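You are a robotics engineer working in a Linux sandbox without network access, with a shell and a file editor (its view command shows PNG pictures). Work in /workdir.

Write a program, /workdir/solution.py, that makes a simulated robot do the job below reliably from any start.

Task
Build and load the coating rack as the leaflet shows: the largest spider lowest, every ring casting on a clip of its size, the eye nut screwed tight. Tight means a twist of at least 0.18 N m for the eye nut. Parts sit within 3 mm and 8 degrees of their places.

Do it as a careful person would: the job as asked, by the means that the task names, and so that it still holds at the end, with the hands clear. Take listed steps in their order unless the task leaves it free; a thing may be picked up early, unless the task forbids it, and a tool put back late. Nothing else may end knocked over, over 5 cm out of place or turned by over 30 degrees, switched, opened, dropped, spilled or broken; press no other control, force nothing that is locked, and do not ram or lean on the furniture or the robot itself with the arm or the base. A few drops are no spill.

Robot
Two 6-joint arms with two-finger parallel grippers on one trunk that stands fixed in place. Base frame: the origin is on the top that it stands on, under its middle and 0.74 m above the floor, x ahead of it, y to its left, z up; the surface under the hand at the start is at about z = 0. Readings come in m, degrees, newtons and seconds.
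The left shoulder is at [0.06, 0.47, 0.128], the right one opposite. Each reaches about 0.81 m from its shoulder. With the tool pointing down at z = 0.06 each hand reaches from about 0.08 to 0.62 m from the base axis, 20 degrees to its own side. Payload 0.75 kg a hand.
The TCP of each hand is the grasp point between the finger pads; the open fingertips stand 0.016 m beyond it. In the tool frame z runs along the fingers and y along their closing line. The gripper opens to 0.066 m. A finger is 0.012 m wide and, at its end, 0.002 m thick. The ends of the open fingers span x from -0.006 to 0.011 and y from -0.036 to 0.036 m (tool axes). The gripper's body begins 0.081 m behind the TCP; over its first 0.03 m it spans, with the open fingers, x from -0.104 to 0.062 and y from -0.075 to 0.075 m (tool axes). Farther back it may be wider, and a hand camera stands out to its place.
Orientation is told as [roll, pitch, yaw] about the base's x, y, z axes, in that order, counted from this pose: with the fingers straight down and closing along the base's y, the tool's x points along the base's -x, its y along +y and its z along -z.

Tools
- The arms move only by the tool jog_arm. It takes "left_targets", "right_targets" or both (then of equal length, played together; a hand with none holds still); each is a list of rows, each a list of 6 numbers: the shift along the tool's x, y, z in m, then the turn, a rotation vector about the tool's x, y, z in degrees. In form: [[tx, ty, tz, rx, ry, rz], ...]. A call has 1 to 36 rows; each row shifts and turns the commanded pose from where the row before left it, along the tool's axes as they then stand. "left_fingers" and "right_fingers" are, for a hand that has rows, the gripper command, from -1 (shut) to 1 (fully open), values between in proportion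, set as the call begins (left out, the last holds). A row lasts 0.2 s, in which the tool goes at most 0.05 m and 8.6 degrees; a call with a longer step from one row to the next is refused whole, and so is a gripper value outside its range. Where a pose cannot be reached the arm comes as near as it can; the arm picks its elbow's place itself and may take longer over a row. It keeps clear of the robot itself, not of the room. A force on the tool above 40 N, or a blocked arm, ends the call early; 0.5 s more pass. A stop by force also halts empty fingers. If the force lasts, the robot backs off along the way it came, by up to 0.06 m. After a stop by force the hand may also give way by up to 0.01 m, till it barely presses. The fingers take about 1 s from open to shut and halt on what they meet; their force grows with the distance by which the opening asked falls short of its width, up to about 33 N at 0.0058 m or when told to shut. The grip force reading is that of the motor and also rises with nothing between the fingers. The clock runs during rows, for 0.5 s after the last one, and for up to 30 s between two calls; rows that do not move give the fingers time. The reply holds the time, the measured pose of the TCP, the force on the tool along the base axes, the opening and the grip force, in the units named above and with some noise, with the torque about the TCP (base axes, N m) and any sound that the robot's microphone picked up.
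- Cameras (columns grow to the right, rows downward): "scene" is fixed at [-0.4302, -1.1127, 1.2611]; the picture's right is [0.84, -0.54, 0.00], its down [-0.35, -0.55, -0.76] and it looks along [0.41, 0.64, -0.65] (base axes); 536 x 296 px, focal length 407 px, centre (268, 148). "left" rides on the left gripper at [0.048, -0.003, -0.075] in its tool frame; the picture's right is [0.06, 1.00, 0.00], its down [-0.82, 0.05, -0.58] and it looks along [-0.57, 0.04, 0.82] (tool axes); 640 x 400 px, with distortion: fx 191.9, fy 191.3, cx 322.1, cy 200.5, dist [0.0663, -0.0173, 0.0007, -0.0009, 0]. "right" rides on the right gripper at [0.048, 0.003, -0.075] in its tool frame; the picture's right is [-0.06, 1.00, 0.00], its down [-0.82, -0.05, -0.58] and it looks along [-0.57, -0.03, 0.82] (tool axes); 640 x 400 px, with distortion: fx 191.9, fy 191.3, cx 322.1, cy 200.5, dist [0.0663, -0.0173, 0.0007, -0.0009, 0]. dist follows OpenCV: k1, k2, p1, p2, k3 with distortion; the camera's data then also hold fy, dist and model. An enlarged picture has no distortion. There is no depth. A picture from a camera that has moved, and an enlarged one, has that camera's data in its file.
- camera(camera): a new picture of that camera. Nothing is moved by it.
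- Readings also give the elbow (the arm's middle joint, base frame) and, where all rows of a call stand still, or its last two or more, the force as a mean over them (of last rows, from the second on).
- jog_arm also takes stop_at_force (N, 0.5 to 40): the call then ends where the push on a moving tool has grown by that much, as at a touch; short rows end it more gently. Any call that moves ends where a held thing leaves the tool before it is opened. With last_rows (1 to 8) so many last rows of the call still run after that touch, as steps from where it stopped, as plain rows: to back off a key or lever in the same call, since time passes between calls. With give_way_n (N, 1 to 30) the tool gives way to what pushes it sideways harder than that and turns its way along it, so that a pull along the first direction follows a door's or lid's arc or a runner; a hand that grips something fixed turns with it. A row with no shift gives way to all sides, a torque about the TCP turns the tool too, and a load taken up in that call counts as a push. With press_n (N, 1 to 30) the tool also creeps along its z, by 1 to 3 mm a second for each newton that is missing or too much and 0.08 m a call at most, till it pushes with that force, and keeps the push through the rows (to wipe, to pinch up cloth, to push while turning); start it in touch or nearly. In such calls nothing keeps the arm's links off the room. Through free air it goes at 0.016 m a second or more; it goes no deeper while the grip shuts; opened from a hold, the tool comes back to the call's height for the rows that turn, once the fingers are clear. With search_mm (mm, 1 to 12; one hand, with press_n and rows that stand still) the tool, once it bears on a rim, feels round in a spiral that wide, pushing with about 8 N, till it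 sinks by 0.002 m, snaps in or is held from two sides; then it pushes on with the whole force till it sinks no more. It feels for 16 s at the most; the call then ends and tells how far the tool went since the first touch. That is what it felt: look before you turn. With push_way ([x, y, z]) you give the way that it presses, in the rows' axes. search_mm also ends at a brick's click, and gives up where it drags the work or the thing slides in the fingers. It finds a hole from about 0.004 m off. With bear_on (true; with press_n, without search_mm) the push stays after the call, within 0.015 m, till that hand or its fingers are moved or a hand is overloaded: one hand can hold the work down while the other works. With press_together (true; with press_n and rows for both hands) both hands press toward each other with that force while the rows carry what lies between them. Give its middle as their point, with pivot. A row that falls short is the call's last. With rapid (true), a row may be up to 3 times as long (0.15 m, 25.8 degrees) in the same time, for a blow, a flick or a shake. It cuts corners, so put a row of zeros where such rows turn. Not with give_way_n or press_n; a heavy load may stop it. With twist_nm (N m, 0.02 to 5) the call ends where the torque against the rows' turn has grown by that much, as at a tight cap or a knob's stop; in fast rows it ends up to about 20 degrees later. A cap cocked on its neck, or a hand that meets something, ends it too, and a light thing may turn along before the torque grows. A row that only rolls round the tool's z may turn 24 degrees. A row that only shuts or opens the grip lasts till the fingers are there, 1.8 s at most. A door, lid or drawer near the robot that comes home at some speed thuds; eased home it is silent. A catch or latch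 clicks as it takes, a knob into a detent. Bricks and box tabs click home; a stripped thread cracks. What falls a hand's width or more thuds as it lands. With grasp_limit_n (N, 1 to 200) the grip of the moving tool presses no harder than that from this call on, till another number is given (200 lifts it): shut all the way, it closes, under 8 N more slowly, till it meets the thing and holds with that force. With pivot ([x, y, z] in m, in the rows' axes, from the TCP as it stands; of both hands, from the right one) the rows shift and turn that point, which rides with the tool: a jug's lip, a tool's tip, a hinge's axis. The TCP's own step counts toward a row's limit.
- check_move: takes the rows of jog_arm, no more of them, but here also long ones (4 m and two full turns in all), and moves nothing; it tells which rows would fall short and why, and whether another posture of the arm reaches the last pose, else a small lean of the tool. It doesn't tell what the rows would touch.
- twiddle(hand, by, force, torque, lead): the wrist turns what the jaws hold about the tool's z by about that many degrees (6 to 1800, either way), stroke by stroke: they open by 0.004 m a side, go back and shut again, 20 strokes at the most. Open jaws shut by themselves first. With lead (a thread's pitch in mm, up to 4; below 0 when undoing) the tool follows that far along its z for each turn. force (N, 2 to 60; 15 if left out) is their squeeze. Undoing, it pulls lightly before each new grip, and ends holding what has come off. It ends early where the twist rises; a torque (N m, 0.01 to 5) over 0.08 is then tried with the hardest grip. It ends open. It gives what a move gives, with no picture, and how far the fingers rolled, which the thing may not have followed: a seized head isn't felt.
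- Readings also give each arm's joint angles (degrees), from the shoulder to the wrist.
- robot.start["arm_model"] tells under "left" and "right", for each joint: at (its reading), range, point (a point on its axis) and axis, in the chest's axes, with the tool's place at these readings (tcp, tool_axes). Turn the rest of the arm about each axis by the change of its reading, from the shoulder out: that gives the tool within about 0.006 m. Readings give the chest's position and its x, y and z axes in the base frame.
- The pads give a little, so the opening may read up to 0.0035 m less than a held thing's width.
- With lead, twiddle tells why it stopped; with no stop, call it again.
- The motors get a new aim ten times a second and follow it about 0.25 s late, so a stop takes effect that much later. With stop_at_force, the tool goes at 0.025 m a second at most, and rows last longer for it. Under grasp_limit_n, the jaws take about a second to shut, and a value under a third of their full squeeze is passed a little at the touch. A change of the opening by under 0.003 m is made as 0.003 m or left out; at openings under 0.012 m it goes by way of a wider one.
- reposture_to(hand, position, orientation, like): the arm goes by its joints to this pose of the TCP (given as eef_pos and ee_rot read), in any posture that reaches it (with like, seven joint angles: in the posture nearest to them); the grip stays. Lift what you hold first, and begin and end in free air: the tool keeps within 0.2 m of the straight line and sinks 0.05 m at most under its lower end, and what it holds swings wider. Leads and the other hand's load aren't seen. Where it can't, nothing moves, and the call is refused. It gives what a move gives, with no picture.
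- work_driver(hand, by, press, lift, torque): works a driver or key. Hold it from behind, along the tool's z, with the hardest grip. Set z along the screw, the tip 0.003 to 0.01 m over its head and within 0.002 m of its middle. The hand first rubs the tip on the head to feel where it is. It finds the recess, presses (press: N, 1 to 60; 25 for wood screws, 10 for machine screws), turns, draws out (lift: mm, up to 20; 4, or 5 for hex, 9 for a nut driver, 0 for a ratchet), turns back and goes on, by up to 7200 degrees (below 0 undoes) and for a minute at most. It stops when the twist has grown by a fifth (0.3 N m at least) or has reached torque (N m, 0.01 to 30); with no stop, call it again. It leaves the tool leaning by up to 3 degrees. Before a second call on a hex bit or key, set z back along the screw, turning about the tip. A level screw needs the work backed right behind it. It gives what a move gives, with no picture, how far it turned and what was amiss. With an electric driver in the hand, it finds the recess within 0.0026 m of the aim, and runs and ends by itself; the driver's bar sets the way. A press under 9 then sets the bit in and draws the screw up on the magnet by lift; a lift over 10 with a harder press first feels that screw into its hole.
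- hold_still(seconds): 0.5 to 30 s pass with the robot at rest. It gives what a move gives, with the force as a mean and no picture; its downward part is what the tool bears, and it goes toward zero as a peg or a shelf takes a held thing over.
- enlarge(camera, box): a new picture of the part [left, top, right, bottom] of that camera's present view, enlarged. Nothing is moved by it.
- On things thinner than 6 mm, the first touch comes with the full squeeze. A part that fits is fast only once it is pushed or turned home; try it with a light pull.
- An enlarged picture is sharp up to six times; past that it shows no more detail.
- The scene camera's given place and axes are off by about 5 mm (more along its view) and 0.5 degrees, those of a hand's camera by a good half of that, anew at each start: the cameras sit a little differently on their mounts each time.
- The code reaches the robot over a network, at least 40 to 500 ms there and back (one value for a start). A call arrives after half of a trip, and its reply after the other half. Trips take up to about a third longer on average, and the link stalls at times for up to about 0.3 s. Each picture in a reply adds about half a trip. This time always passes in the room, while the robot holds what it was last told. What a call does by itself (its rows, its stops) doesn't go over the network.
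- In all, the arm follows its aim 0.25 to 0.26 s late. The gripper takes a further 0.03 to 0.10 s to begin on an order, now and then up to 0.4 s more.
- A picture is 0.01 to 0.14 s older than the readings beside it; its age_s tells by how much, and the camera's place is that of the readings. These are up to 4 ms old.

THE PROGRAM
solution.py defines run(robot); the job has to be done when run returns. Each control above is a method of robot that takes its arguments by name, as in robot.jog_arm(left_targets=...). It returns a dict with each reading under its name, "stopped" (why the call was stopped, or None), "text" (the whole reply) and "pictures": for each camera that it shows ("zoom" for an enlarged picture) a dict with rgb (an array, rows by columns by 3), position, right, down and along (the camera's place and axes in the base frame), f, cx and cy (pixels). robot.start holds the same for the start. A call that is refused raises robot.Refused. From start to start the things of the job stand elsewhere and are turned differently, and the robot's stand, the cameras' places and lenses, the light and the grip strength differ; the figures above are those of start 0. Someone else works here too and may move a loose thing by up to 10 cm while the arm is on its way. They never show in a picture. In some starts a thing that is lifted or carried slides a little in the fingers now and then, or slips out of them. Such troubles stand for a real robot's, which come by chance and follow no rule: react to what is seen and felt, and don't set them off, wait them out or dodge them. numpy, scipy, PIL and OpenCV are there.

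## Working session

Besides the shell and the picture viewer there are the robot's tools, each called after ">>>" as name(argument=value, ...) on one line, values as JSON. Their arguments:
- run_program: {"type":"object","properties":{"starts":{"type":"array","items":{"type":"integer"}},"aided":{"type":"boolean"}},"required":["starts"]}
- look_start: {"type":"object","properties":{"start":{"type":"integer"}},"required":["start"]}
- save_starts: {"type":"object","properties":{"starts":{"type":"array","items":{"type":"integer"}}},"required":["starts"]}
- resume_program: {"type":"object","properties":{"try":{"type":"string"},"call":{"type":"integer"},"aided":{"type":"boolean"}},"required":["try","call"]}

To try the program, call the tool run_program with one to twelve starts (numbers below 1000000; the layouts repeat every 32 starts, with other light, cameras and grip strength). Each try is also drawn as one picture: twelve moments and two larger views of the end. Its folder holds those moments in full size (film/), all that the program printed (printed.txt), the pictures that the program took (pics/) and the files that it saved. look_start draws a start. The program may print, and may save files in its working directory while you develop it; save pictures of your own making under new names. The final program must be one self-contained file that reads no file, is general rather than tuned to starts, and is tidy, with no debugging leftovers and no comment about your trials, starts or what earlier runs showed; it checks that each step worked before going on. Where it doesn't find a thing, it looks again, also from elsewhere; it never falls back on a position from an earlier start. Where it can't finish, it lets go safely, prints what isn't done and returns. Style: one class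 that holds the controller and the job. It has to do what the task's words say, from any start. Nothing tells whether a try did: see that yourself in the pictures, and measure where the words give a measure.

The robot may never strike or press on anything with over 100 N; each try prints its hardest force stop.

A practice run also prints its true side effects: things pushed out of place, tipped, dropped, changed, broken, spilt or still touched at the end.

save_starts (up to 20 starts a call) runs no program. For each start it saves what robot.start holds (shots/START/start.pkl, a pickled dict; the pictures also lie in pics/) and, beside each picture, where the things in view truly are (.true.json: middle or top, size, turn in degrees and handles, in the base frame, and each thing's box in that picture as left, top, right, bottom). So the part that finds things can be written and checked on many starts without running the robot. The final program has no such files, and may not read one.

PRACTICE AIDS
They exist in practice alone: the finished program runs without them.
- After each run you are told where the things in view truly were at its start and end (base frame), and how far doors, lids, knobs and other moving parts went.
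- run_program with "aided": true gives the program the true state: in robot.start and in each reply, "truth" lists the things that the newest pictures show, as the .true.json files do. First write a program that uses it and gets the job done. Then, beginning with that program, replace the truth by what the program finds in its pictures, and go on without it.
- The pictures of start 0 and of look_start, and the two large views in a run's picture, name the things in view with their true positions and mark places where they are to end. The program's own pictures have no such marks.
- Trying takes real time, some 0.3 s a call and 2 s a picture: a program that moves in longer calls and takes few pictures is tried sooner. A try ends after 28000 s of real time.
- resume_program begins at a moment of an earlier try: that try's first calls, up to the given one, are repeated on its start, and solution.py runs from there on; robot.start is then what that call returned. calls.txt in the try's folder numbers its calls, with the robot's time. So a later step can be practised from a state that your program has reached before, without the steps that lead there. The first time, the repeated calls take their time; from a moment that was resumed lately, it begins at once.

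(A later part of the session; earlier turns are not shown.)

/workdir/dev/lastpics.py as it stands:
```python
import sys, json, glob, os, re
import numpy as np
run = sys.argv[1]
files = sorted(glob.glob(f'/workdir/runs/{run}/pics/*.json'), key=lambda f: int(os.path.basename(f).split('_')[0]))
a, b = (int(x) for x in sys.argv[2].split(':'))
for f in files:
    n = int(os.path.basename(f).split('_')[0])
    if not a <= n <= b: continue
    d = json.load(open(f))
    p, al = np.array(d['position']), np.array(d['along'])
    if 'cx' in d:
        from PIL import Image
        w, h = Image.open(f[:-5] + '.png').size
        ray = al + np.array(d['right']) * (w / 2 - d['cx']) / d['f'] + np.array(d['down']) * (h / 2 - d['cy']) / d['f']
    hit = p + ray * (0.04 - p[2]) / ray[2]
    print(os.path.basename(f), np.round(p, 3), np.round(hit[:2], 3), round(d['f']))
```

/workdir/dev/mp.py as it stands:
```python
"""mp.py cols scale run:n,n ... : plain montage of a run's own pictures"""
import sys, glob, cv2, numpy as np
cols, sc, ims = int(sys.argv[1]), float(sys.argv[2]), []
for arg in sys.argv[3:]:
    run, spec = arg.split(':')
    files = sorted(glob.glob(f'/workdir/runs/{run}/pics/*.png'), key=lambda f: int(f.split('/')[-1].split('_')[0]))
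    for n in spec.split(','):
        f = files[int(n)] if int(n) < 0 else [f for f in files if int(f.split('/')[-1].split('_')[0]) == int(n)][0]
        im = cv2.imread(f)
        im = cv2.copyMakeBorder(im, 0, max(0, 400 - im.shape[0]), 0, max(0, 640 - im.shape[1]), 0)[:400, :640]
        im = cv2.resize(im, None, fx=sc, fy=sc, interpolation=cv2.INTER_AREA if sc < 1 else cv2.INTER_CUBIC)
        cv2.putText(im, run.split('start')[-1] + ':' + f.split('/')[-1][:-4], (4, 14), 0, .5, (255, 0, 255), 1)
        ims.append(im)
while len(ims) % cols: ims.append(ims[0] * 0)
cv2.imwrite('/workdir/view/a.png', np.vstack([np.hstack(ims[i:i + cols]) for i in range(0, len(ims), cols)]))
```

View /workdir/view/f3.png

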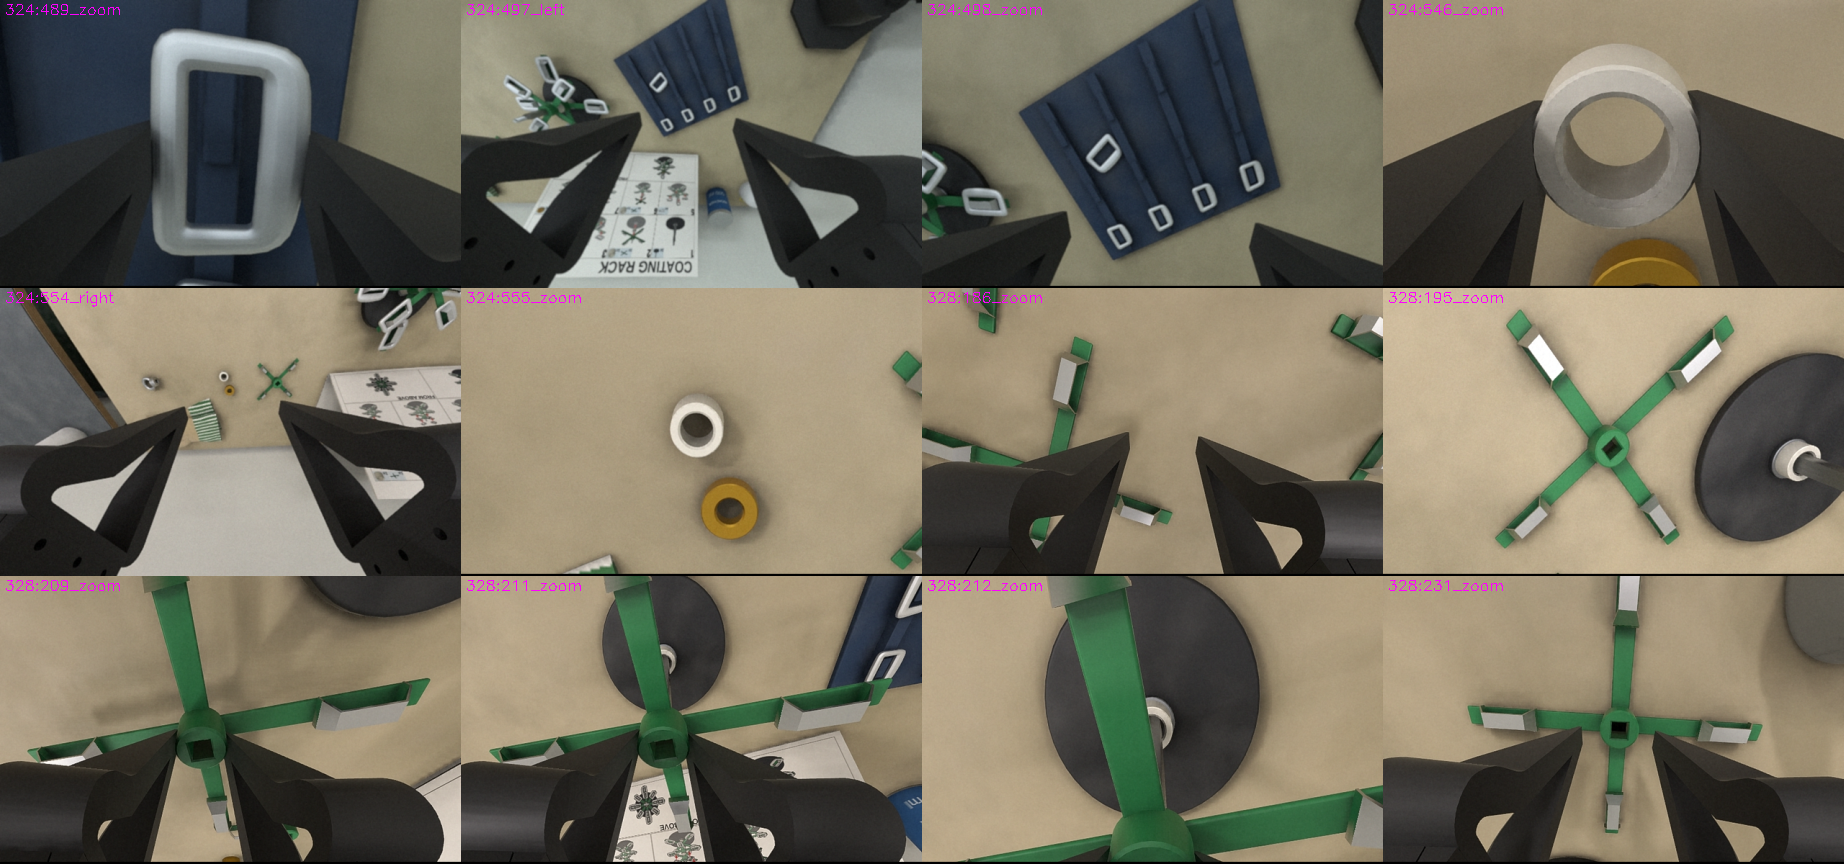

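>>> run_program(starts=[330,331,332,333,334,335,336,337,338,339,340,341], aided=false)

```text
start 330: the program ran to its end; ended at 1449 s after 808 calls; force stops 0; side effects: none; picture: runs/062_start330/film.png
truly, at the start (base frame, m): spacer middle [0.49, -0.451, 0.008], turned 92.0 degrees; large spider middle [0.285, -0.175, 0.01], turned -45.0 degrees; large ring casting middle [0.225, 0.464, 0.023], turned 10.0 degrees; large ring casting middle [0.237, 0.399, 0.023], turned 10.0 degrees; large ring casting middle [0.249, 0.334, 0.023], turned 10.0 degrees; large ring casting middle [0.261, 0.269, 0.023], turned 10.0 degrees; spacer middle [0.462, -0.401, 0.008], turned -29.0 degrees; medium spider middle [0.268, -0.351, 0.01], turned -47.0 degrees; medium ring casting middle [0.302, 0.478, 0.023], turned 10.0 degrees; medium ring casting middle [0.314, 0.413, 0.023], turned 10.0 degrees; medium ring casting middle [0.325, 0.348, 0.023], turned 10.0 degrees; medium ring casting middle [0.337, 0.283, 0.023], turned 10.0 degrees; spacer middle [0.41, -0.362, 0.008], turned -97.0 degrees; small spider middle [0.445, -0.155, 0.01], turned -45.0 degrees; small ring casting middle [0.369, 0.49, 0.023], turned 10.0 degrees; small ring casting middle [0.38, 0.425, 0.023], turned 10.0 degrees
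truly, at the end (base frame, m): spacer middle [0.311, 0.059, 0.026], turned 69.0 degrees; large spider middle [0.31, 0.06, 0.044], turned -90.0 degrees; large ring casting middle [0.309, 0.135, 0.039], turned 90.0 degrees; large ring casting middle [0.236, 0.059, 0.039], turned 179.0 degrees; large ring casting middle [0.312, -0.015, 0.039], turned -91.0 degrees; large ring casting middle [0.385, 0.061, 0.039], turned -1.0 degrees; spacer middle [0.311, 0.06, 0.062], turned -95.0 degrees; medium spider middle [0.311, 0.059, 0.08], turned -138.0 degrees; medium ring casting middle [0.355, 0.102, 0.075], turned 42.0 degrees; medium ring casting middle [0.268, 0.105, 0.075], turned 132.0 degrees; medium ring casting middle [0.354, 0.014, 0.075], turned -48.0 degrees; medium ring casting middle [0.265, 0.016, 0.075], turned -138.0 degrees; spacer middle [0.311, 0.06, 0.098], turned -12.0 degrees; small spider middle [0.311, 0.06, 0.116], turned -3.0 degrees; small ring casting middle [0.312, 0.11, 0.111], turned 87.0 degrees; small ring casting middle [0.261, 0.061, 0.111], turned 175.0 degrees
The rack is built and loaded, its eye nut tight.

start 331: the program ran to its end; ended at 1405 s after 799 calls; force stops 0; side effects: none; picture: runs/062_start331/film.png
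truly, at the start (base frame, m): spacer middle [0.427, -0.327, 0.008], turned -91.0 degrees; large spider middle [0.285, -0.225, 0.01], turned -45.0 degrees; large ring casting middle [0.255, 0.439, 0.023], turned -10.0 degrees; large ring casting middle [0.243, 0.374, 0.023], turned -10.0 degrees; large ring casting middle [0.232, 0.309, 0.023], turned -10.0 degrees; large ring casting middle [0.221, 0.244, 0.023], turned -10.0 degrees; spacer middle [0.395, -0.383, 0.008], turned -90.0 degrees; medium spider middle [0.27, -0.395, 0.01], turned -45.0 degrees; medium ring casting middle [0.332, 0.426, 0.023], turned -10.0 degrees; medium ring casting middle [0.32, 0.361, 0.023], turned -10.0 degrees; medium ring casting middle [0.309, 0.296, 0.023], turned -10.0 degrees; medium ring casting middle [0.298, 0.231, 0.023], turned -10.0 degrees; spacer middle [0.422, -0.55, 0.008], turned 75.0 degrees; small spider middle [0.445, -0.205, 0.01], turned -45.0 degrees; small ring casting middle [0.399, 0.414, 0.023], turned -10.0 degrees; small ring casting middle [0.387, 0.349, 0.023], turned -10.0 degrees
truly, at the end (base frame, m): spacer middle [0.311, 0.009, 0.062], turned 119.0 degrees; large spider middle [0.311, 0.009, 0.044], turned -90.0 degrees; large ring casting middle [0.309, 0.084, 0.039], turned 90.0 degrees; large ring casting middle [0.235, 0.007, 0.039], turned -179.0 degrees; large ring casting middle [0.313, -0.066, 0.039], turned -90.0 degrees; large ring casting middle [0.386, 0.012, 0.039], turned 1.0 degrees; spacer middle [0.31, 0.009, 0.098], turned 118.0 degrees; medium spider middle [0.311, 0.009, 0.08], turned -136.0 degrees; medium ring casting middle [0.354, 0.054, 0.075], turned 44.0 degrees; medium ring casting middle [0.267, 0.052,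 0.075], turned 134.0 degrees; medium ring casting middle [0.354, -0.034, 0.075], turned -47.0 degrees; medium ring casting middle [0.267, -0.034, 0.075], turned -136.0 degrees; spacer middle [0.311, 0.009, 0.026], turned 126.0 degrees; small spider middle [0.31, 0.009, 0.116], turned 87.0 degrees; small ring casting middle [0.26, 0.011, 0.111], turned 177.0 degrees; small ring casting middle [0.361, 0.009, 0.111], turned -2.0 degrees
The rack is built and loaded, its eye nut tight.

start 332: the program ran to its end; ended at 1566 s after 843 calls; force stops 0; side effects: none; picture: runs/062_start332/film.png
truly, at the start (base frame, m): spacer middle [0.483, -0.335, 0.008], turned -179.0 degrees; large spider middle [0.285, -0.075, 0.01], turned -45.0 degrees; large ring casting middle [0.217, 0.54, 0.023], turned -6.0 degrees; large ring casting middle [0.21, 0.474, 0.023], turned -6.0 degrees; large ring casting middle [0.202, 0.408, 0.023], turned -6.0 degrees; large ring casting middle [0.195, 0.343, 0.023], turned -6.0 degrees; spacer middle [0.398, -0.355, 0.008], turned 67.0 degrees; medium spider middle [0.241, -0.275, 0.01], turned -47.0 degrees; medium ring casting middle [0.294, 0.531, 0.023], turned -6.0 degrees; medium ring casting middle [0.287, 0.465, 0.023], turned -6.0 degrees; medium ring casting middle [0.28, 0.4, 0.023], turned -6.0 degrees; medium ring casting middle [0.273, 0.334, 0.023], turned -6.0 degrees; spacer middle [0.666, -0.122, 0.008], turned -152.0 degrees; small spider middle [0.437, -0.055, 0.01], turned -43.0 degrees; small ring casting middle [0.362, 0.523, 0.023], turned -6.0 degrees; small ring casting middle [0.355, 0.458, 0.023], turned -6.0 degrees
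truly, at the end (base frame, m): spacer middle [0.31, 0.16, 0.062], turned -1.0 degrees; large spider middle [0.31, 0.159, 0.044], turned -1.0 degrees; large ring casting middle [0.385, 0.16, 0.039], turned -1.0 degrees; large ring casting middle [0.309, 0.234, 0.039], turned 89.0 degrees; large ring casting middle [0.235, 0.159, 0.039], turned 178.0 degrees; large ring casting middle [0.311, 0.084, 0.039], turned -91.0 degrees; spacer middle [0.31, 0.16, 0.026], turned 35.0 degrees; medium spider middle [0.31, 0.16, 0.08], turned -48.0 degrees; medium ring casting middle [0.353, 0.115, 0.075], turned -47.0 degrees; medium ring casting middle [0.355, 0.202, 0.075], turned 42.0 degrees; medium ring casting middle [0.265, 0.116, 0.075], turned -138.0 degrees; medium ring casting middle [0.267, 0.204, 0.075], turned 132.0 degrees; spacer middle [0.31, 0.159, 0.098], turned 115.0 degrees; small spider middle [0.31, 0.16, 0.116], turned -94.0 degrees; small ring casting middle [0.308, 0.109, 0.111], turned -94.0 degrees; small ring casting middle [0.361, 0.157, 0.111], turned -4.0 degrees
The rack is built and loaded, its eye nut tight.

start 333: the program ran to its end; ended at 1774 s after 915 calls; force stops 0; side effects: none; picture: runs/062_start333/film.png
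truly, at the start (base frame, m): spacer middle [0.438, -0.159, 0.008], turned -161.0 degrees; large spider middle [0.276, -0.374, 0.01], turned -49.0 degrees; large ring casting middle [0.199, 0.3, 0.023], turned -21.0 degrees; large ring casting middle [0.175, 0.239, 0.023], turned -21.0 degrees; large ring casting middle [0.151, 0.178, 0.023], turned -21.0 degrees; large ring casting middle [0.127, 0.116, 0.023], turned -21.0 degrees; spacer middle [0.457, -0.537, 0.008], turned 35.0 degrees; medium spider middle [0.276, -0.572, 0.01], turned -44.0 degrees; medium ring casting middle [0.272, 0.272, 0.023], turned -21.0 degrees; medium ring casting middle [0.247, 0.21, 0.023], turned -21.0 degrees; medium ring casting middle [0.223, 0.149, 0.023], turned -21.0 degrees; medium ring casting middle [0.199, 0.087, 0.023], turned -21.0 degrees; spacer middle [0.462, -0.713, 0.008], turned -23.0 degrees; small spider middle [0.445, -0.355, 0.01], turned -45.0 degrees; small ring casting middle [0.335, 0.247, 0.023], turned -21.0 degrees; small ring casting middle [0.311, 0.185, 0.023], turned -21.0 degrees
truly, at the end (base frame, m): spacer middle [0.311, -0.139, 0.098], turned 103.0 degrees; large spider middle [0.311, -0.14, 0.044], turned 89.0 degrees; large ring casting middle [0.311, -0.065, 0.039], turned 89.0 degrees; large ring casting middle [0.385, -0.14, 0.039], turned -2.0 degrees; large ring casting middle [0.311, -0.214, 0.039], turned -91.0 degrees; large ring casting middle [0.236, -0.139, 0.039], turned 179.0 degrees; spacer middle [0.31, -0.139, 0.062], turned -52.0 degrees; medium spider middle [0.31, -0.139, 0.08], turned 132.0 degrees; medium ring casting middle [0.268, -0.095, 0.075], turned 132.0 degrees; medium ring casting middle [0.353, -0.184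, 0.075], turned -48.0 degrees; medium ring casting middle [0.355, -0.096, 0.075], turned 42.0 degrees; medium ring casting middle [0.266, -0.182, 0.075], turned -138.0 degrees; spacer middle [0.31, -0.139, 0.026], turned 45.0 degrees; small spider middle [0.31, -0.139, 0.116], turned 177.0 degrees; small ring casting middle [0.308, -0.189, 0.111], turned -92.0 degrees; small ring casting middle [0.36, -0.14, 0.111], turned -3.0 degrees
Trying again: the small ring is not in the fingers.
Trying again: the small ring is not in the fingers.
The rack is built and loaded, its eye nut tight.

start 334: the program ran to its end; ended at 1738 s after 922 calls; force stops 0; side effects: none; picture: runs/062_start334/film.png
truly, at the start (base frame, m): spacer middle [0.463, 0.008, 0.008], turned 53.0 degrees; large spider middle [0.269, -0.273, 0.01], turned -38.0 degrees; large ring casting middle [0.211, 0.313, 0.023], turned -8.0 degrees; large ring casting middle [0.202, 0.248, 0.023], turned -8.0 degrees; large ring casting middle [0.193, 0.182, 0.023], turned -8.0 degrees; large ring casting middle [0.184, 0.117, 0.023], turned -8.0 degrees; spacer middle [0.457, -0.439, 0.008], turned 134.0 degrees; medium spider middle [0.252, -0.564, 0.01], turned 167.0 degrees; medium ring casting middle [0.288, 0.302, 0.023], turned -8.0 degrees; medium ring casting middle [0.279, 0.237, 0.023], turned -8.0 degrees; medium ring casting middle [0.27, 0.171, 0.023], turned -8.0 degrees; medium ring casting middle [0.261, 0.106, 0.023], turned -8.0 degrees; spacer middle [0.401, -0.459, 0.008], turned -20.0 degrees; small spider middle [0.445, -0.255, 0.01], turned -45.0 degrees; small ring casting middle [0.356, 0.293, 0.023], turned -8.0 degrees; small ring casting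 middle [0.347, 0.227, 0.023], turned -8.0 degrees
truly, at the end (base frame, m): spacer middle [0.31, -0.04, 0.098], turned 109.0 degrees; large spider middle [0.31, -0.04, 0.044], turned 88.0 degrees; large ring casting middle [0.311, 0.035, 0.039], turned 88.0 degrees; large ring casting middle [0.235, -0.039, 0.039], turned 178.0 degrees; large ring casting middle [0.31, -0.115, 0.039], turned -92.0 degrees; large ring casting middle [0.385, -0.041, 0.039], turned -2.0 degrees; spacer middle [0.31, -0.04, 0.026], turned 121.0 degrees; medium spider middle [0.31, -0.04, 0.08], turned 42.0 degrees; medium ring casting middle [0.355, 0.003, 0.075], turned 42.0 degrees; medium ring casting middle [0.268, 0.004, 0.075], turned 132.0 degrees; medium ring casting middle [0.353, -0.084, 0.075], turned -47.0 degrees; medium ring casting middle [0.266, -0.083, 0.075], turned -138.0 degrees; spacer middle [0.311, -0.04, 0.062], turned 97.0 degrees; small spider middle [0.31, -0.04, 0.116], turned -5.0 degrees; small ring casting middle [0.26, -0.037, 0.111], turned 175.0 degrees; small ring casting middle [0.361, -0.043, 0.111], turned -4.0 degrees
The rack is built and loaded, its eye nut tight.

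start 335: the program ran to its end; ended at 1531 s after 879 calls; force stops 0; side effects: none; picture: runs/062_start335/film.png
truly, at the start (base frame, m): spacer middle [0.413, 0.031, 0.008], turned -108.0 degrees; large spider middle [0.285, -0.225, 0.01], turned -45.0 degrees; large ring casting middle [0.261, 0.365, 0.023], turned 0.0 degrees; large ring casting middle [0.261, 0.299, 0.023], turned 0.0 degrees; large ring casting middle [0.261, 0.233, 0.023], turned 0.0 degrees; large ring casting middle [0.261, 0.167, 0.023], turned 0.0 degrees; spacer middle [0.586, -0.204, 0.008], turned 163.0 degrees; medium spider middle [0.245, -0.44, 0.01], turned -47.0 degrees; medium ring casting middle [0.339, 0.365, 0.023], turned 0.0 degrees; medium ring casting middle [0.339, 0.299, 0.023], turned 0.0 degrees; medium ring casting middle [0.339, 0.233, 0.023], turned 0.0 degrees; medium ring casting middle [0.339, 0.167, 0.023], turned 0.0 degrees; spacer middle [0.478, -0.403, 0.008], turned 159.0 degrees; small spider middle [0.445, -0.205, 0.01], turned -45.0 degrees; small ring casting middle [0.407, 0.365, 0.023], turned 0.0 degrees; small ring casting middle [0.407, 0.299, 0.023], turned 0.0 degrees
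truly, at the end (base frame, m): spacer middle [0.309, 0.011, 0.062], turned -29.0 degrees; large spider middle [0.31, 0.01, 0.044], turned -94.0 degrees; large ring casting middle [0.313, 0.085, 0.039], turned 86.0 degrees; large ring casting middle [0.235, 0.014, 0.039], turned 176.0 degrees; large ring casting middle [0.307, -0.065, 0.039], turned -93.0 degrees; large ring casting middle [0.385, 0.007, 0.039], turned -3.0 degrees; spacer middle [0.31, 0.011, 0.098], turned -139.0 degrees; medium spider middle [0.31, 0.01, 0.08], turned -139.0 degrees; medium ring casting middle [0.356, 0.051, 0.075], turned 41.0 degrees; medium ring casting middle [0.268, 0.056, 0.075], turned 131.0 degrees; medium ring casting middle [0.351, -0.036, 0.075], turned -49.0 degrees; medium ring casting middle [0.264, -0.032, 0.075], turned -139.0 degrees; spacer middle [0.31, 0.01, 0.026], turned 162.0 degrees; small spider middle [0.309, 0.01, 0.116], turned 85.0 degrees; small ring casting middle [0.259, 0.013, 0.111], turned 174.0 degrees; small ring casting middle [0.36, 0.007, 0.111], turned -5.0 degrees
The rack is built and loaded, its eye nut tight.

start 336: the program ran to its end; ended at 1638 s after 856 calls; force stops 0; side effects: none; picture: runs/062_start336/film.png
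truly, at the start (base frame, m): spacer middle [0.392, -0.182, 0.008], turned -115.0 degrees; large spider middle [0.285, -0.075, 0.01], turned -45.0 degrees; large ring casting middle [0.295, 0.566, 0.023], turned -29.0 degrees; large ring casting middle [0.263, 0.508, 0.023], turned -29.0 degrees; large ring casting middle [0.231, 0.45, 0.023], turned -29.0 degrees; large ring casting middle [0.2, 0.392, 0.023], turned -29.0 degrees; spacer middle [0.438, -0.263, 0.008], turned -29.0 degrees; medium spider middle [0.212, -0.261, 0.01], turned -68.0 degrees; medium ring casting middle [0.363, 0.528, 0.023], turned -29.0 degrees; medium ring casting middle [0.331, 0.47, 0.023], turned -29.0 degrees; medium ring casting middle [0.3, 0.412, 0.023], turned -29.0 degrees; medium ring casting middle [0.268, 0.354, 0.023], turned -29.0 degrees; spacer middle [0.391, -0.289, 0.008], turned -122.0 degrees; small spider middle [0.445, -0.055, 0.01], turned -45.0 degrees; small ring casting middle [0.423, 0.495, 0.023], turned -29.0 degrees; small ring casting middle [0.391, 0.437, 0.023], turned -29.0 degrees
truly, at the end (base frame, m): spacer middle [0.31, 0.16, 0.098], turned 90.0 degrees; large spider middle [0.31, 0.16, 0.044], turned -1.0 degrees; large ring casting middle [0.385, 0.161, 0.039], turned -1.0 degrees; large ring casting middle [0.309, 0.235, 0.039], turned 90.0 degrees; large ring casting middle [0.235, 0.159, 0.039], turned 179.0 degrees; large ring casting middle [0.311, 0.084, 0.039], turned -90.0 degrees; spacer middle [0.311, 0.16, 0.026], turned -67.0 degrees; medium spider middle [0.31, 0.16, 0.08], turned -138.0 degrees; medium ring casting middle [0.353, 0.115, 0.075], turned -47.0 degrees; medium ring casting middle [0.354, 0.202, 0.075],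 turned 42.0 degrees; medium ring casting middle [0.267, 0.204, 0.075], turned 132.0 degrees; medium ring casting middle [0.265, 0.116, 0.075], turned -138.0 degrees; spacer middle [0.31, 0.16, 0.062], turned 169.0 degrees; small spider middle [0.31, 0.16, 0.116], turned -3.0 degrees; small ring casting middle [0.36, 0.159, 0.111], turned -3.0 degrees; small ring casting middle [0.311, 0.21, 0.111], turned 86.0 degrees
The rack is built and loaded, its eye nut tight.

start 337: the program ran to its end; ended at 1626 s after 800 calls; force stops 0; side effects: none; picture: runs/062_start337/film.png
truly, at the start (base frame, m): spacer middle [0.396, -0.203, 0.008], turned -88.0 degrees; large spider middle [0.285, -0.075, 0.01], turned -45.0 degrees; large ring casting middle [0.219, 0.543, 0.023], turned 4.0 degrees; large ring casting middle [0.223, 0.477, 0.023], turned 4.0 degrees; large ring casting middle [0.228, 0.411, 0.023], turned 4.0 degrees; large ring casting middle [0.232, 0.346, 0.023], turned 4.0 degrees; spacer middle [0.481, -0.284, 0.008], turned 175.0 degrees; medium spider middle [0.24, -0.272, 0.01], turned -49.0 degrees; medium ring casting middle [0.297, 0.548, 0.023], turned 4.0 degrees; medium ring casting middle [0.301, 0.482, 0.023], turned 4.0 degrees; medium ring casting middle [0.305, 0.416, 0.023], turned 4.0 degrees; medium ring casting middle [0.31, 0.35, 0.023], turned 4.0 degrees; spacer middle [0.404, -0.365, 0.008], turned -109.0 degrees; small spider middle [0.445, -0.055, 0.01], turned -45.0 degrees; small ring casting middle [0.365, 0.552, 0.023], turned 4.0 degrees; small ring casting middle [0.369, 0.486, 0.023], turned 4.0 degrees
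truly, at the end (base frame, m): spacer middle [0.31, 0.16, 0.062], turned 31.0 degrees; large spider middle [0.31, 0.16, 0.044], turned -2.0 degrees; large ring casting middle [0.385, 0.159, 0.039], turned -1.0 degrees; large ring casting middle [0.311, 0.234, 0.039], turned 88.0 degrees; large ring casting middle [0.236, 0.16, 0.039], turned 178.0 degrees; large ring casting middle [0.31, 0.085, 0.039], turned -92.0 degrees; spacer middle [0.31, 0.16, 0.098], turned 175.0 degrees; medium spider middle [0.31, 0.16, 0.08], turned -139.0 degrees; medium ring casting middle [0.353, 0.114, 0.075], turned -48.0 degrees; medium ring casting middle [0.356, 0.202, 0.075], turned 41.0 degrees; medium ring casting middle [0.265, 0.118, 0.075], turned -139.0 degrees; medium ring casting middle [0.268, 0.205, 0.075], turned 132.0 degrees; spacer middle [0.311, 0.159, 0.026], turned -115.0 degrees; small spider middle [0.31, 0.16, 0.116], turned -4.0 degrees; small ring casting middle [0.261, 0.162, 0.111], turned 176.0 degrees; small ring casting middle [0.309, 0.11, 0.111], turned -95.0 degrees
Trying again: the large spider is not where it was.
The rack is built and loaded, its eye nut tight.

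start 338: the program ran to its end; ended at 1401 s after 770 calls; force stops 0; side effects: none; picture: runs/062_start338/film.png
truly, at the start (base frame, m): spacer middle [0.47, -0.293, 0.008], turned -123.0 degrees; large spider middle [0.233, -0.182, 0.01], turned -43.0 degrees; large ring casting middle [0.308, 0.516, 0.023], turned -26.0 degrees; large ring casting middle [0.279, 0.457, 0.023], turned -26.0 degrees; large ring casting middle [0.25, 0.397, 0.023], turned -26.0 degrees; large ring casting middle [0.221, 0.338, 0.023], turned -26.0 degrees; spacer middle [0.399, -0.302, 0.008], turned -108.0 degrees; medium spider middle [0.27, -0.345, 0.01], turned -45.0 degrees; medium ring casting middle [0.378, 0.481, 0.023], turned -26.0 degrees; medium ring casting middle [0.349, 0.422, 0.023], turned -26.0 degrees; medium ring casting middle [0.32, 0.363, 0.023], turned -26.0 degrees; medium ring casting middle [0.291, 0.304, 0.023], turned -26.0 degrees; spacer middle [0.42, -0.414, 0.008], turned -96.0 degrees; small spider middle [0.445, -0.155, 0.01], turned -45.0 degrees; small ring casting middle [0.439, 0.451, 0.023], turned -26.0 degrees; small ring casting middle [0.41, 0.392, 0.023], turned -26.0 degrees
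truly, at the end (base frame, m): spacer middle [0.309, 0.059, 0.062], turned -32.0 degrees; large spider middle [0.309, 0.058, 0.044], turned 179.0 degrees; large ring casting middle [0.234, 0.057, 0.039], turned 179.0 degrees; large ring casting middle [0.311, -0.017, 0.039], turned -91.0 degrees; large ring casting middle [0.385, 0.059, 0.039], turned -1.0 degrees; large ring casting middle [0.309, 0.132, 0.039], turned 89.0 degrees; spacer middle [0.309, 0.058, 0.026], turned -42.0 degrees; medium spider middle [0.309, 0.058, 0.08], turned -137.0 degrees; medium ring casting middle [0.265, 0.014, 0.075], turned -138.0 degrees; medium ring casting middle [0.353, 0.013, 0.075], turned -46.0 degrees; medium ring casting middle [0.354, 0.101, 0.075], turned 43.0 degrees; medium ring casting middle [0.266, 0.101, 0.075], turned 133.0 degrees; spacer middle [0.309, 0.058, 0.098], turned -96.0 degrees; small spider middle [0.309, 0.058, 0.116], turned -3.0 degrees; small ring casting middle [0.311, 0.108, 0.111], turned 86.0 degrees; small ring casting middle [0.259, 0.06, 0.111], turned 176.0 degrees
Trying again: the collar is not where it was.
The rack is built and loaded, its eye nut tight.

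start 339: the program ran to its end; ended at 1673 s after 909 calls; force stops 0; side effects: none; picture: runs/062_start339/film.png
truly, at the start (base frame, m): spacer middle [0.386, -0.349, 0.008], turned 72.0 degrees; large spider middle [0.285, -0.075, 0.01], turned -45.0 degrees; large ring casting middle [0.223, 0.542, 0.023], turned 22.0 degrees; large ring casting middle [0.249, 0.481, 0.023], turned 22.0 degrees; large ring casting middle [0.274, 0.42, 0.023], turned 22.0 degrees; large ring casting middle [0.299, 0.359, 0.023], turned 22.0 degrees; spacer middle [0.597, -0.136, 0.008], turned -64.0 degrees; medium spider middle [0.142, -0.259, 0.01], turned -74.0 degrees; medium ring casting middle [0.296, 0.572, 0.023], turned 22.0 degrees; medium ring casting middle [0.321, 0.511, 0.023], turned 22.0 degrees; medium ring casting middle [0.346, 0.45, 0.023], turned 22.0 degrees; medium ring casting middle [0.371, 0.389, 0.023], turned 22.0 degrees; spacer middle [0.379, -0.259, 0.008], turned -119.0 degrees; small spider middle [0.445, -0.055, 0.01], turned -45.0 degrees; small ring casting middle [0.358, 0.598, 0.023], turned 22.0 degrees; small ring casting middle [0.384, 0.537, 0.023], turned 22.0 degrees
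truly, at the end (base frame, m): spacer middle [0.311, 0.16, 0.026], turned -31.0 degrees; large spider middle [0.311, 0.16, 0.044], turned -1.0 degrees; large ring casting middle [0.31, 0.235, 0.039], turned 89.0 degrees; large ring casting middle [0.236, 0.159, 0.039], turned 178.0 degrees; large ring casting middle [0.311, 0.085, 0.039], turned -91.0 degrees; large ring casting middle [0.385, 0.16, 0.039], turned -1.0 degrees; spacer middle [0.31, 0.16, 0.098], turned -71.0 degrees; medium spider middle [0.31, 0.16, 0.08], turned -137.0 degrees; medium ring casting middle [0.354, 0.115, 0.075], turned -48.0 degrees; medium ring casting middle [0.355, 0.203, 0.075], turned 42.0 degrees; medium ring casting middle [0.266, 0.116, 0.075], turned -138.0 degrees; medium ring casting middle [0.267, 0.205, 0.075], turned 132.0 degrees; spacer middle [0.311, 0.16, 0.062], turned 28.0 degrees; small spider middle [0.31, 0.16, 0.116], turned -93.0 degrees; small ring casting middle [0.361, 0.158, 0.111], turned -4.0 degrees; small ring casting middle [0.313, 0.209, 0.111], turned 86.0 degrees
Trying again: the collar is not in the fingers.
Trying again: the right arm was stopped on its way.
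The rack is built and loaded, its eye nut tight.

start 340: the program ran to its end; ended at 1560 s after 801 calls; force stops 0; side effects: none; picture: runs/062_start340/film.png
truly, at the start (base frame, m): spacer middle [0.399, -0.343, 0.008], turned -92.0 degrees; large spider middle [0.28, -0.23, 0.01], turned -49.0 degrees; large ring casting middle [0.245, 0.395, 0.023], turned 13.0 degrees; large ring casting middle [0.26, 0.331, 0.023], turned 13.0 degrees; large ring casting middle [0.274, 0.266, 0.023], turned 13.0 degrees; large ring casting middle [0.289, 0.202, 0.023], turned 13.0 degrees; spacer middle [0.462, -0.408, 0.008], turned -107.0 degrees; medium spider middle [0.27, -0.395, 0.01], turned -45.0 degrees; medium ring casting middle [0.321, 0.412, 0.023], turned 13.0 degrees; medium ring casting middle [0.336, 0.348, 0.023], turned 13.0 degrees; medium ring casting middle [0.35, 0.283, 0.023], turned 13.0 degrees; medium ring casting middle [0.365, 0.219, 0.023], turned 13.0 degrees; spacer middle [0.459, -0.454, 0.008], turned 178.0 degrees; small spider middle [0.445, -0.205, 0.01], turned -45.0 degrees; small ring casting middle [0.388, 0.427, 0.023], turned 13.0 degrees; small ring casting middle [0.402, 0.362, 0.023], turned 13.0 degrees
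truly, at the end (base frame, m): spacer middle [0.31, 0.01, 0.062], turned 120.0 degrees; large spider middle [0.31, 0.01, 0.044], turned -91.0 degrees; large ring casting middle [0.31, 0.084, 0.039], turned 88.0 degrees; large ring casting middle [0.235, 0.01, 0.039], turned 178.0 degrees; large ring casting middle [0.31, -0.065, 0.039], turned -91.0 degrees; large ring casting middle [0.385, 0.01, 0.039], turned -2.0 degrees; spacer middle [0.31, 0.009, 0.098], turned -78.0 degrees; medium spider middle [0.31, 0.01, 0.08], turned -137.0 degrees; medium ring casting middle [0.354, 0.053, 0.075], turned 43.0 degrees; medium ring casting middle [0.267, 0.054, 0.075], turned 133.0 degrees; medium ring casting middle [0.355, -0.035, 0.075], turned -47.0 degrees; medium ring casting middle [0.266, -0.034, 0.075], turned -136.0 degrees; spacer middle [0.309, 0.01, 0.026], turned -151.0 degrees; small spider middle [0.31, 0.01, 0.116], turned 87.0 degrees; small ring casting middle [0.312, 0.06, 0.111], turned 87.0 degrees; small ring casting middle [0.36, 0.007, 0.111], turned -3.0 degrees
The rack is built and loaded, its eye nut tight.

start 341: the program ran to its end; ended at 1933 s after 884 calls; force stops 0; side effects: none; picture: runs/062_start341/film.png
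truly, at the start (base frame, m): spacer middle [0.417, -0.188, 0.008], turned -78.0 degrees; large spider middle [0.285, -0.075, 0.01], turned -45.0 degrees; large ring casting middle [0.271, 0.523, 0.023], turned 8.0 degrees; large ring casting middle [0.28, 0.458, 0.023], turned 8.0 degrees; large ring casting middle [0.289, 0.392, 0.023], turned 8.0 degrees; large ring casting middle [0.298, 0.327, 0.023], turned 8.0 degrees; spacer middle [0.485, -0.338, 0.008], turned -13.0 degrees; medium spider middle [0.211, -0.264, 0.01], turned -62.0 degrees; medium ring casting middle [0.348, 0.534, 0.023], turned 8.0 degrees; medium ring casting middle [0.357, 0.468, 0.023], turned 8.0 degrees; medium ring casting middle [0.366, 0.403, 0.023], turned 8.0 degrees; medium ring casting middle [0.375, 0.337, 0.023], turned 8.0 degrees; spacer middle [0.382, -0.285, 0.008], turned -69.0 degrees; small spider middle [0.445, -0.055, 0.01], turned -45.0 degrees; small ring casting middle [0.415, 0.543, 0.023], turned 8.0 degrees; small ring casting middle [0.424, 0.477, 0.023], turned 8.0 degrees
truly, at the end (base frame, m): spacer middle [0.31, 0.159, 0.098], turned 132.0 degrees; large spider middle [0.311, 0.16, 0.044], turned -1.0 degrees; large ring casting middle [0.311, 0.234, 0.039], turned 88.0 degrees; large ring casting middle [0.236, 0.16, 0.039], turned 178.0 degrees; large ring casting middle [0.311, 0.084, 0.039], turned -92.0 degrees; large ring casting middle [0.385, 0.16, 0.039], turned -2.0 degrees; spacer middle [0.31, 0.159, 0.062], turned 159.0 degrees; medium spider middle [0.311, 0.159, 0.08], turned -138.0 degrees; medium ring casting middle [0.354, 0.114, 0.075], turned -48.0 degrees; medium ring casting middle [0.355, 0.202, 0.075], turned 42.0 degrees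; medium ring casting middle [0.266, 0.116, 0.075], turned -139.0 degrees; medium ring casting middle [0.268, 0.205, 0.075], turned 133.0 degrees; spacer middle [0.309, 0.16, 0.026], turned 159.0 degrees; small spider middle [0.31, 0.159, 0.116], turned -94.0 degrees; small ring casting middle [0.308, 0.109, 0.111], turned -94.0 degrees; small ring casting middle [0.361, 0.157, 0.111], turned -4.0 degrees
The rack is built and loaded, its eye nut tight.
```

```bash
cd /workdir/dev; R=""; for s in 330 331 332 333 334 335; do R="$R 062_start$s:-1"; done; python mp.py 3 1 $R && cp ../view/a.png ../view/g1.png;  R=""; for s in 336 337 338 339 340 341; do R="$R 062_start$s:-1"; done; python mp.py 3 1 $R && cp ../view/a.png ../view/g2.png; cd ..; for s in 333 339; do ls runs/062_start$s/pics | grep -v json | grep -v zoom | sort -n | tr '\n' ' '; echo; done; md5sum solution.py
```

```text
000_left.png 000_right.png 000_scene.png 017_right.png 053_left.png 085_left.png 102_right.png 112_right.png 121_right.png 623_left.png 645_left.png 
000_left.png 000_right.png 000_scene.png 017_right.png 054_left.png 083_left.png 098_left.png 113_right.png 122_right.png 126_right.png 150_left.png 752_right.png 
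b489b5cfec9cf6c602af7effe0487138  solution.py
```

View /workdir/view/g1.png

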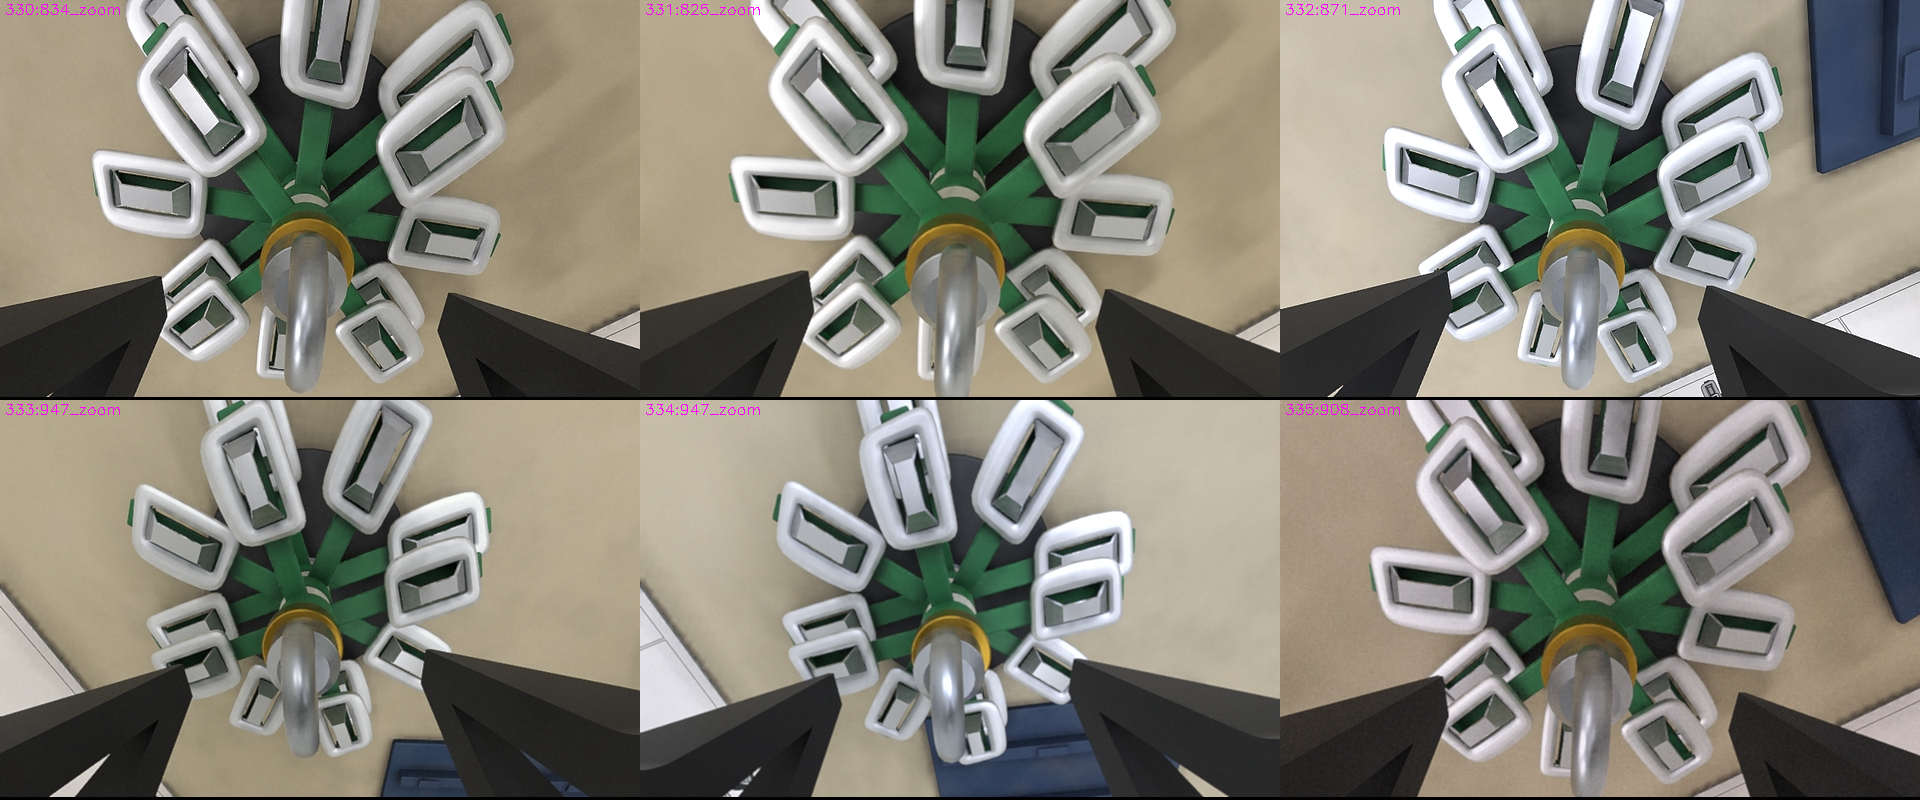

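View /workdir/view/g2.png

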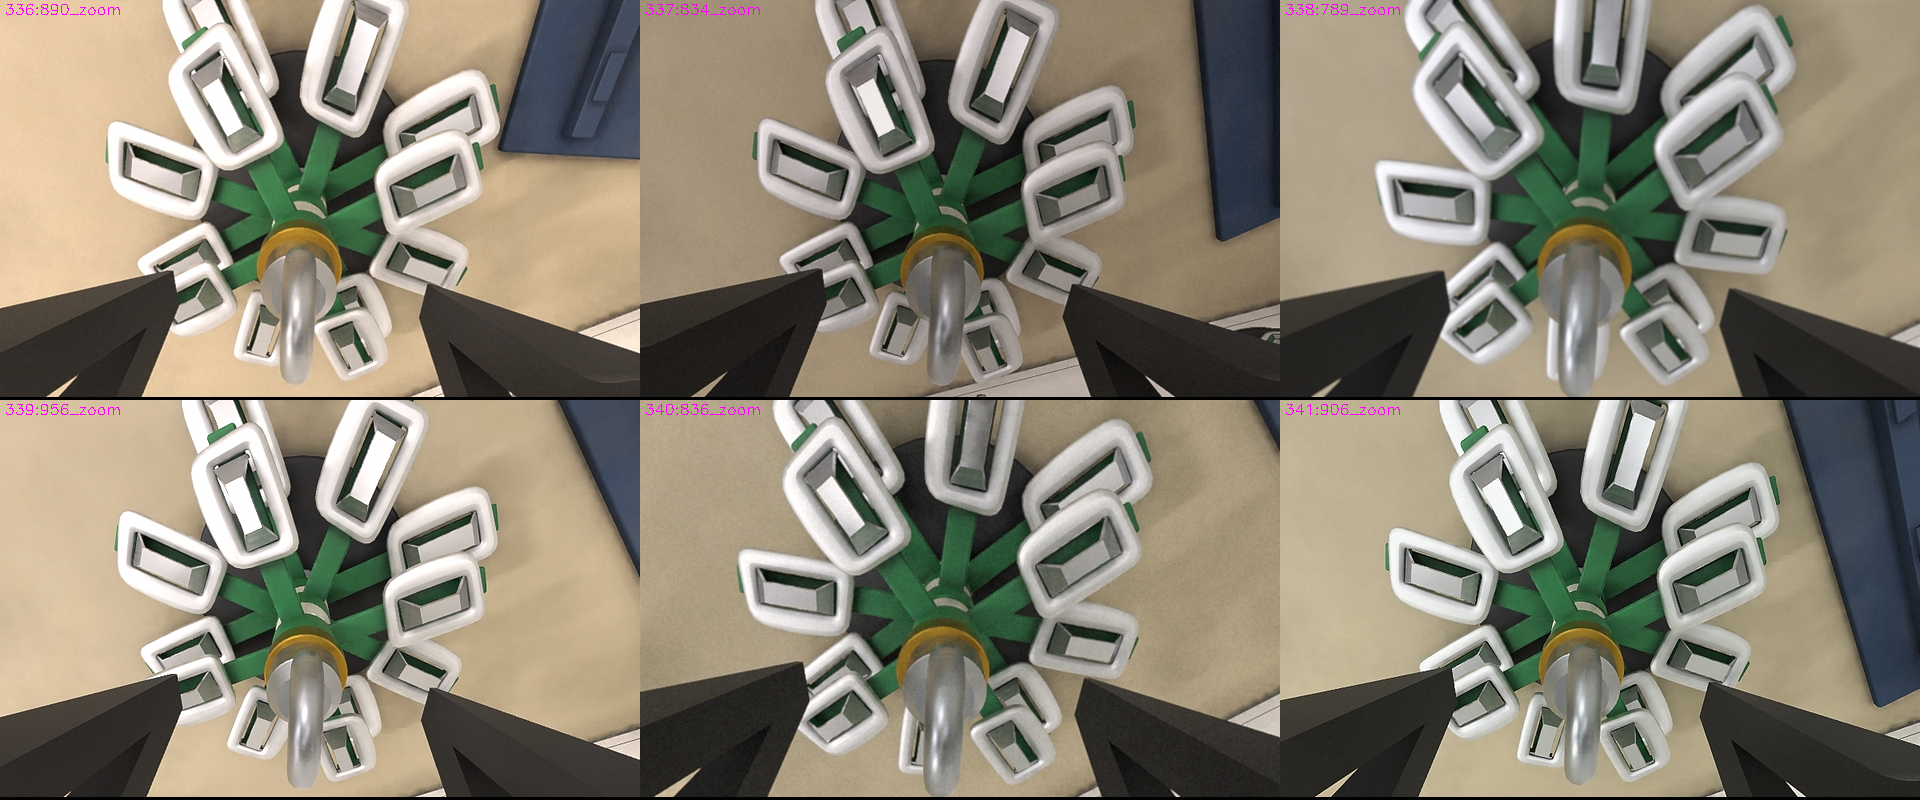

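```bash
cd /workdir/dev; python lastpics.py 062_start333 605:650; echo; python lastpics.py 062_start339 705:775
```

```text
608_zoom.json [ 0.158 -0.033  0.128] [ 0.171 -0.008] 907
609_zoom.json [ 0.158 -0.033  0.128] [ 0.171 -0.007] 482
611_zoom.json [ 0.14  -0.077  0.076] [ 0.155 -0.036] 724
612_zoom.json [ 0.14  -0.077  0.076] [ 0.156 -0.035] 383
623_left.json [0.198 0.201 0.408] [0.401 0.226] 192
624_zoom.json [0.198 0.201 0.408] [0.212 0.193] 406
625_zoom.json [0.198 0.201 0.408] [0.268 0.132] 1133
626_zoom.json [0.198 0.201 0.408] [0.287 0.192] 1132
627_zoom.json [0.198 0.201 0.408] [ 0.17  -0.015] 1161
631_zoom.json [ 0.157 -0.032  0.134] [ 0.167 -0.021] 946
632_zoom.json [ 0.157 -0.032  0.134] [ 0.167 -0.021] 501
634_zoom.json [ 0.15  -0.061  0.104] [ 0.163 -0.033] 769
635_zoom.json [ 0.15  -0.061  0.104] [ 0.163 -0.032] 406
645_left.json [0.198 0.163 0.409] [0.396 0.186] 192
646_zoom.json [0.198 0.163 0.409] [0.206 0.19 ] 400
647_zoom.json [0.198 0.163 0.409] [0.266 0.133] 1136
648_zoom.json [0.198 0.163 0.409] [0.286 0.191] 1129
649_zoom.json [0.198 0.163 0.41 ] [ 0.168 -0.017] 1160

705_zoom.json [0.299 0.165 0.234] [0.265 0.165] 405
711_zoom.json [0.299 0.163 0.236] [0.232 0.162] 948
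714_zoom.json [0.192 0.079 0.136] [0.179 0.059] 1050
716_zoom.json [0.188 0.078 0.113] [0.178 0.06 ] 890
722_zoom.json [0.189 0.079 0.136] [0.173 0.05 ] 899
725_zoom.json [0.333 0.164 0.265] [0.273 0.165] 910
726_zoom.json [0.333 0.164 0.265] [0.308 0.167] 368
733_zoom.json [0.328 0.166 0.266] [0.292 0.164] 1125
738_zoom.json [ 0.445 -0.24   0.135] [ 0.45  -0.276] 871
740_zoom.json [ 0.445 -0.239  0.111] [ 0.451 -0.274] 714
752_right.json [ 0.204 -0.112  0.402] [ 0.446 -0.098] 192
753_zoom.json [ 0.204 -0.112  0.402] [ 0.212 -0.076] 1147
757_zoom.json [ 0.12  -0.098  0.082] [ 0.174 -0.094] 703
759_zoom.json [ 0.12  -0.097  0.059] [ 0.155 -0.095] 738
775_zoom.json [0.211 0.063 0.137] [0.194 0.04 ] 880
```

```bash
cd /workdir/dev; python lastpics.py 062_start333 590:607; python mp.py 4 .72 062_start333:608,611,627,631,634,649 062_start339:738,740,752,753,757,775 && cp ../view/a.png ../view/g3.png; grep -n " camera" ../runs/062_start339/calls.txt | tail -2; sed -n 688,712p ../runs/062_start339/calls.txt | tr '\n' ';'
```

```text
591_zoom.json [0.307 0.252 0.158] [0.328 0.247] 984
593_zoom.json [0.309 0.252 0.136] [0.329 0.249] 842
597_zoom.json [0.309 0.251 0.159] [0.338 0.247] 831
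599_zoom.json [ 0.182 -0.036  0.139] [ 0.176 -0.007] 841
124:124 270.0 s camera
698:698 1305.2 s camera
688 1282.6 s reposture_to;689 1284.0 s jog_arm;690 1286.0 s jog_arm;691 1293.6 s jog_arm;692 1295.4 s jog_arm;693 1296.9 s jog_arm;694 1298.9 s jog_arm;695 1299.7 s reposture_to;696 1303.7 s jog_arm;697 1305.1 s jog_arm;698 1305.2 s camera;699 1305.7 s enlarge;700 1324.0 s jog_arm;701 1328.5 s jog_arm;702 1328.5 s enlarge;703 1330.6 s jog_arm;704 1330.6 s enlarge;705 1332.5 s jog_arm;706 1333.3 s reposture_to;707 1334.0 s reposture_to;708 1334.8 s reposture_to;709 1336.4 s jog_arm;710 1337.8 s jog_arm;711 1339.7 s jog_arm;712 1345.6 s jog_arm;
```

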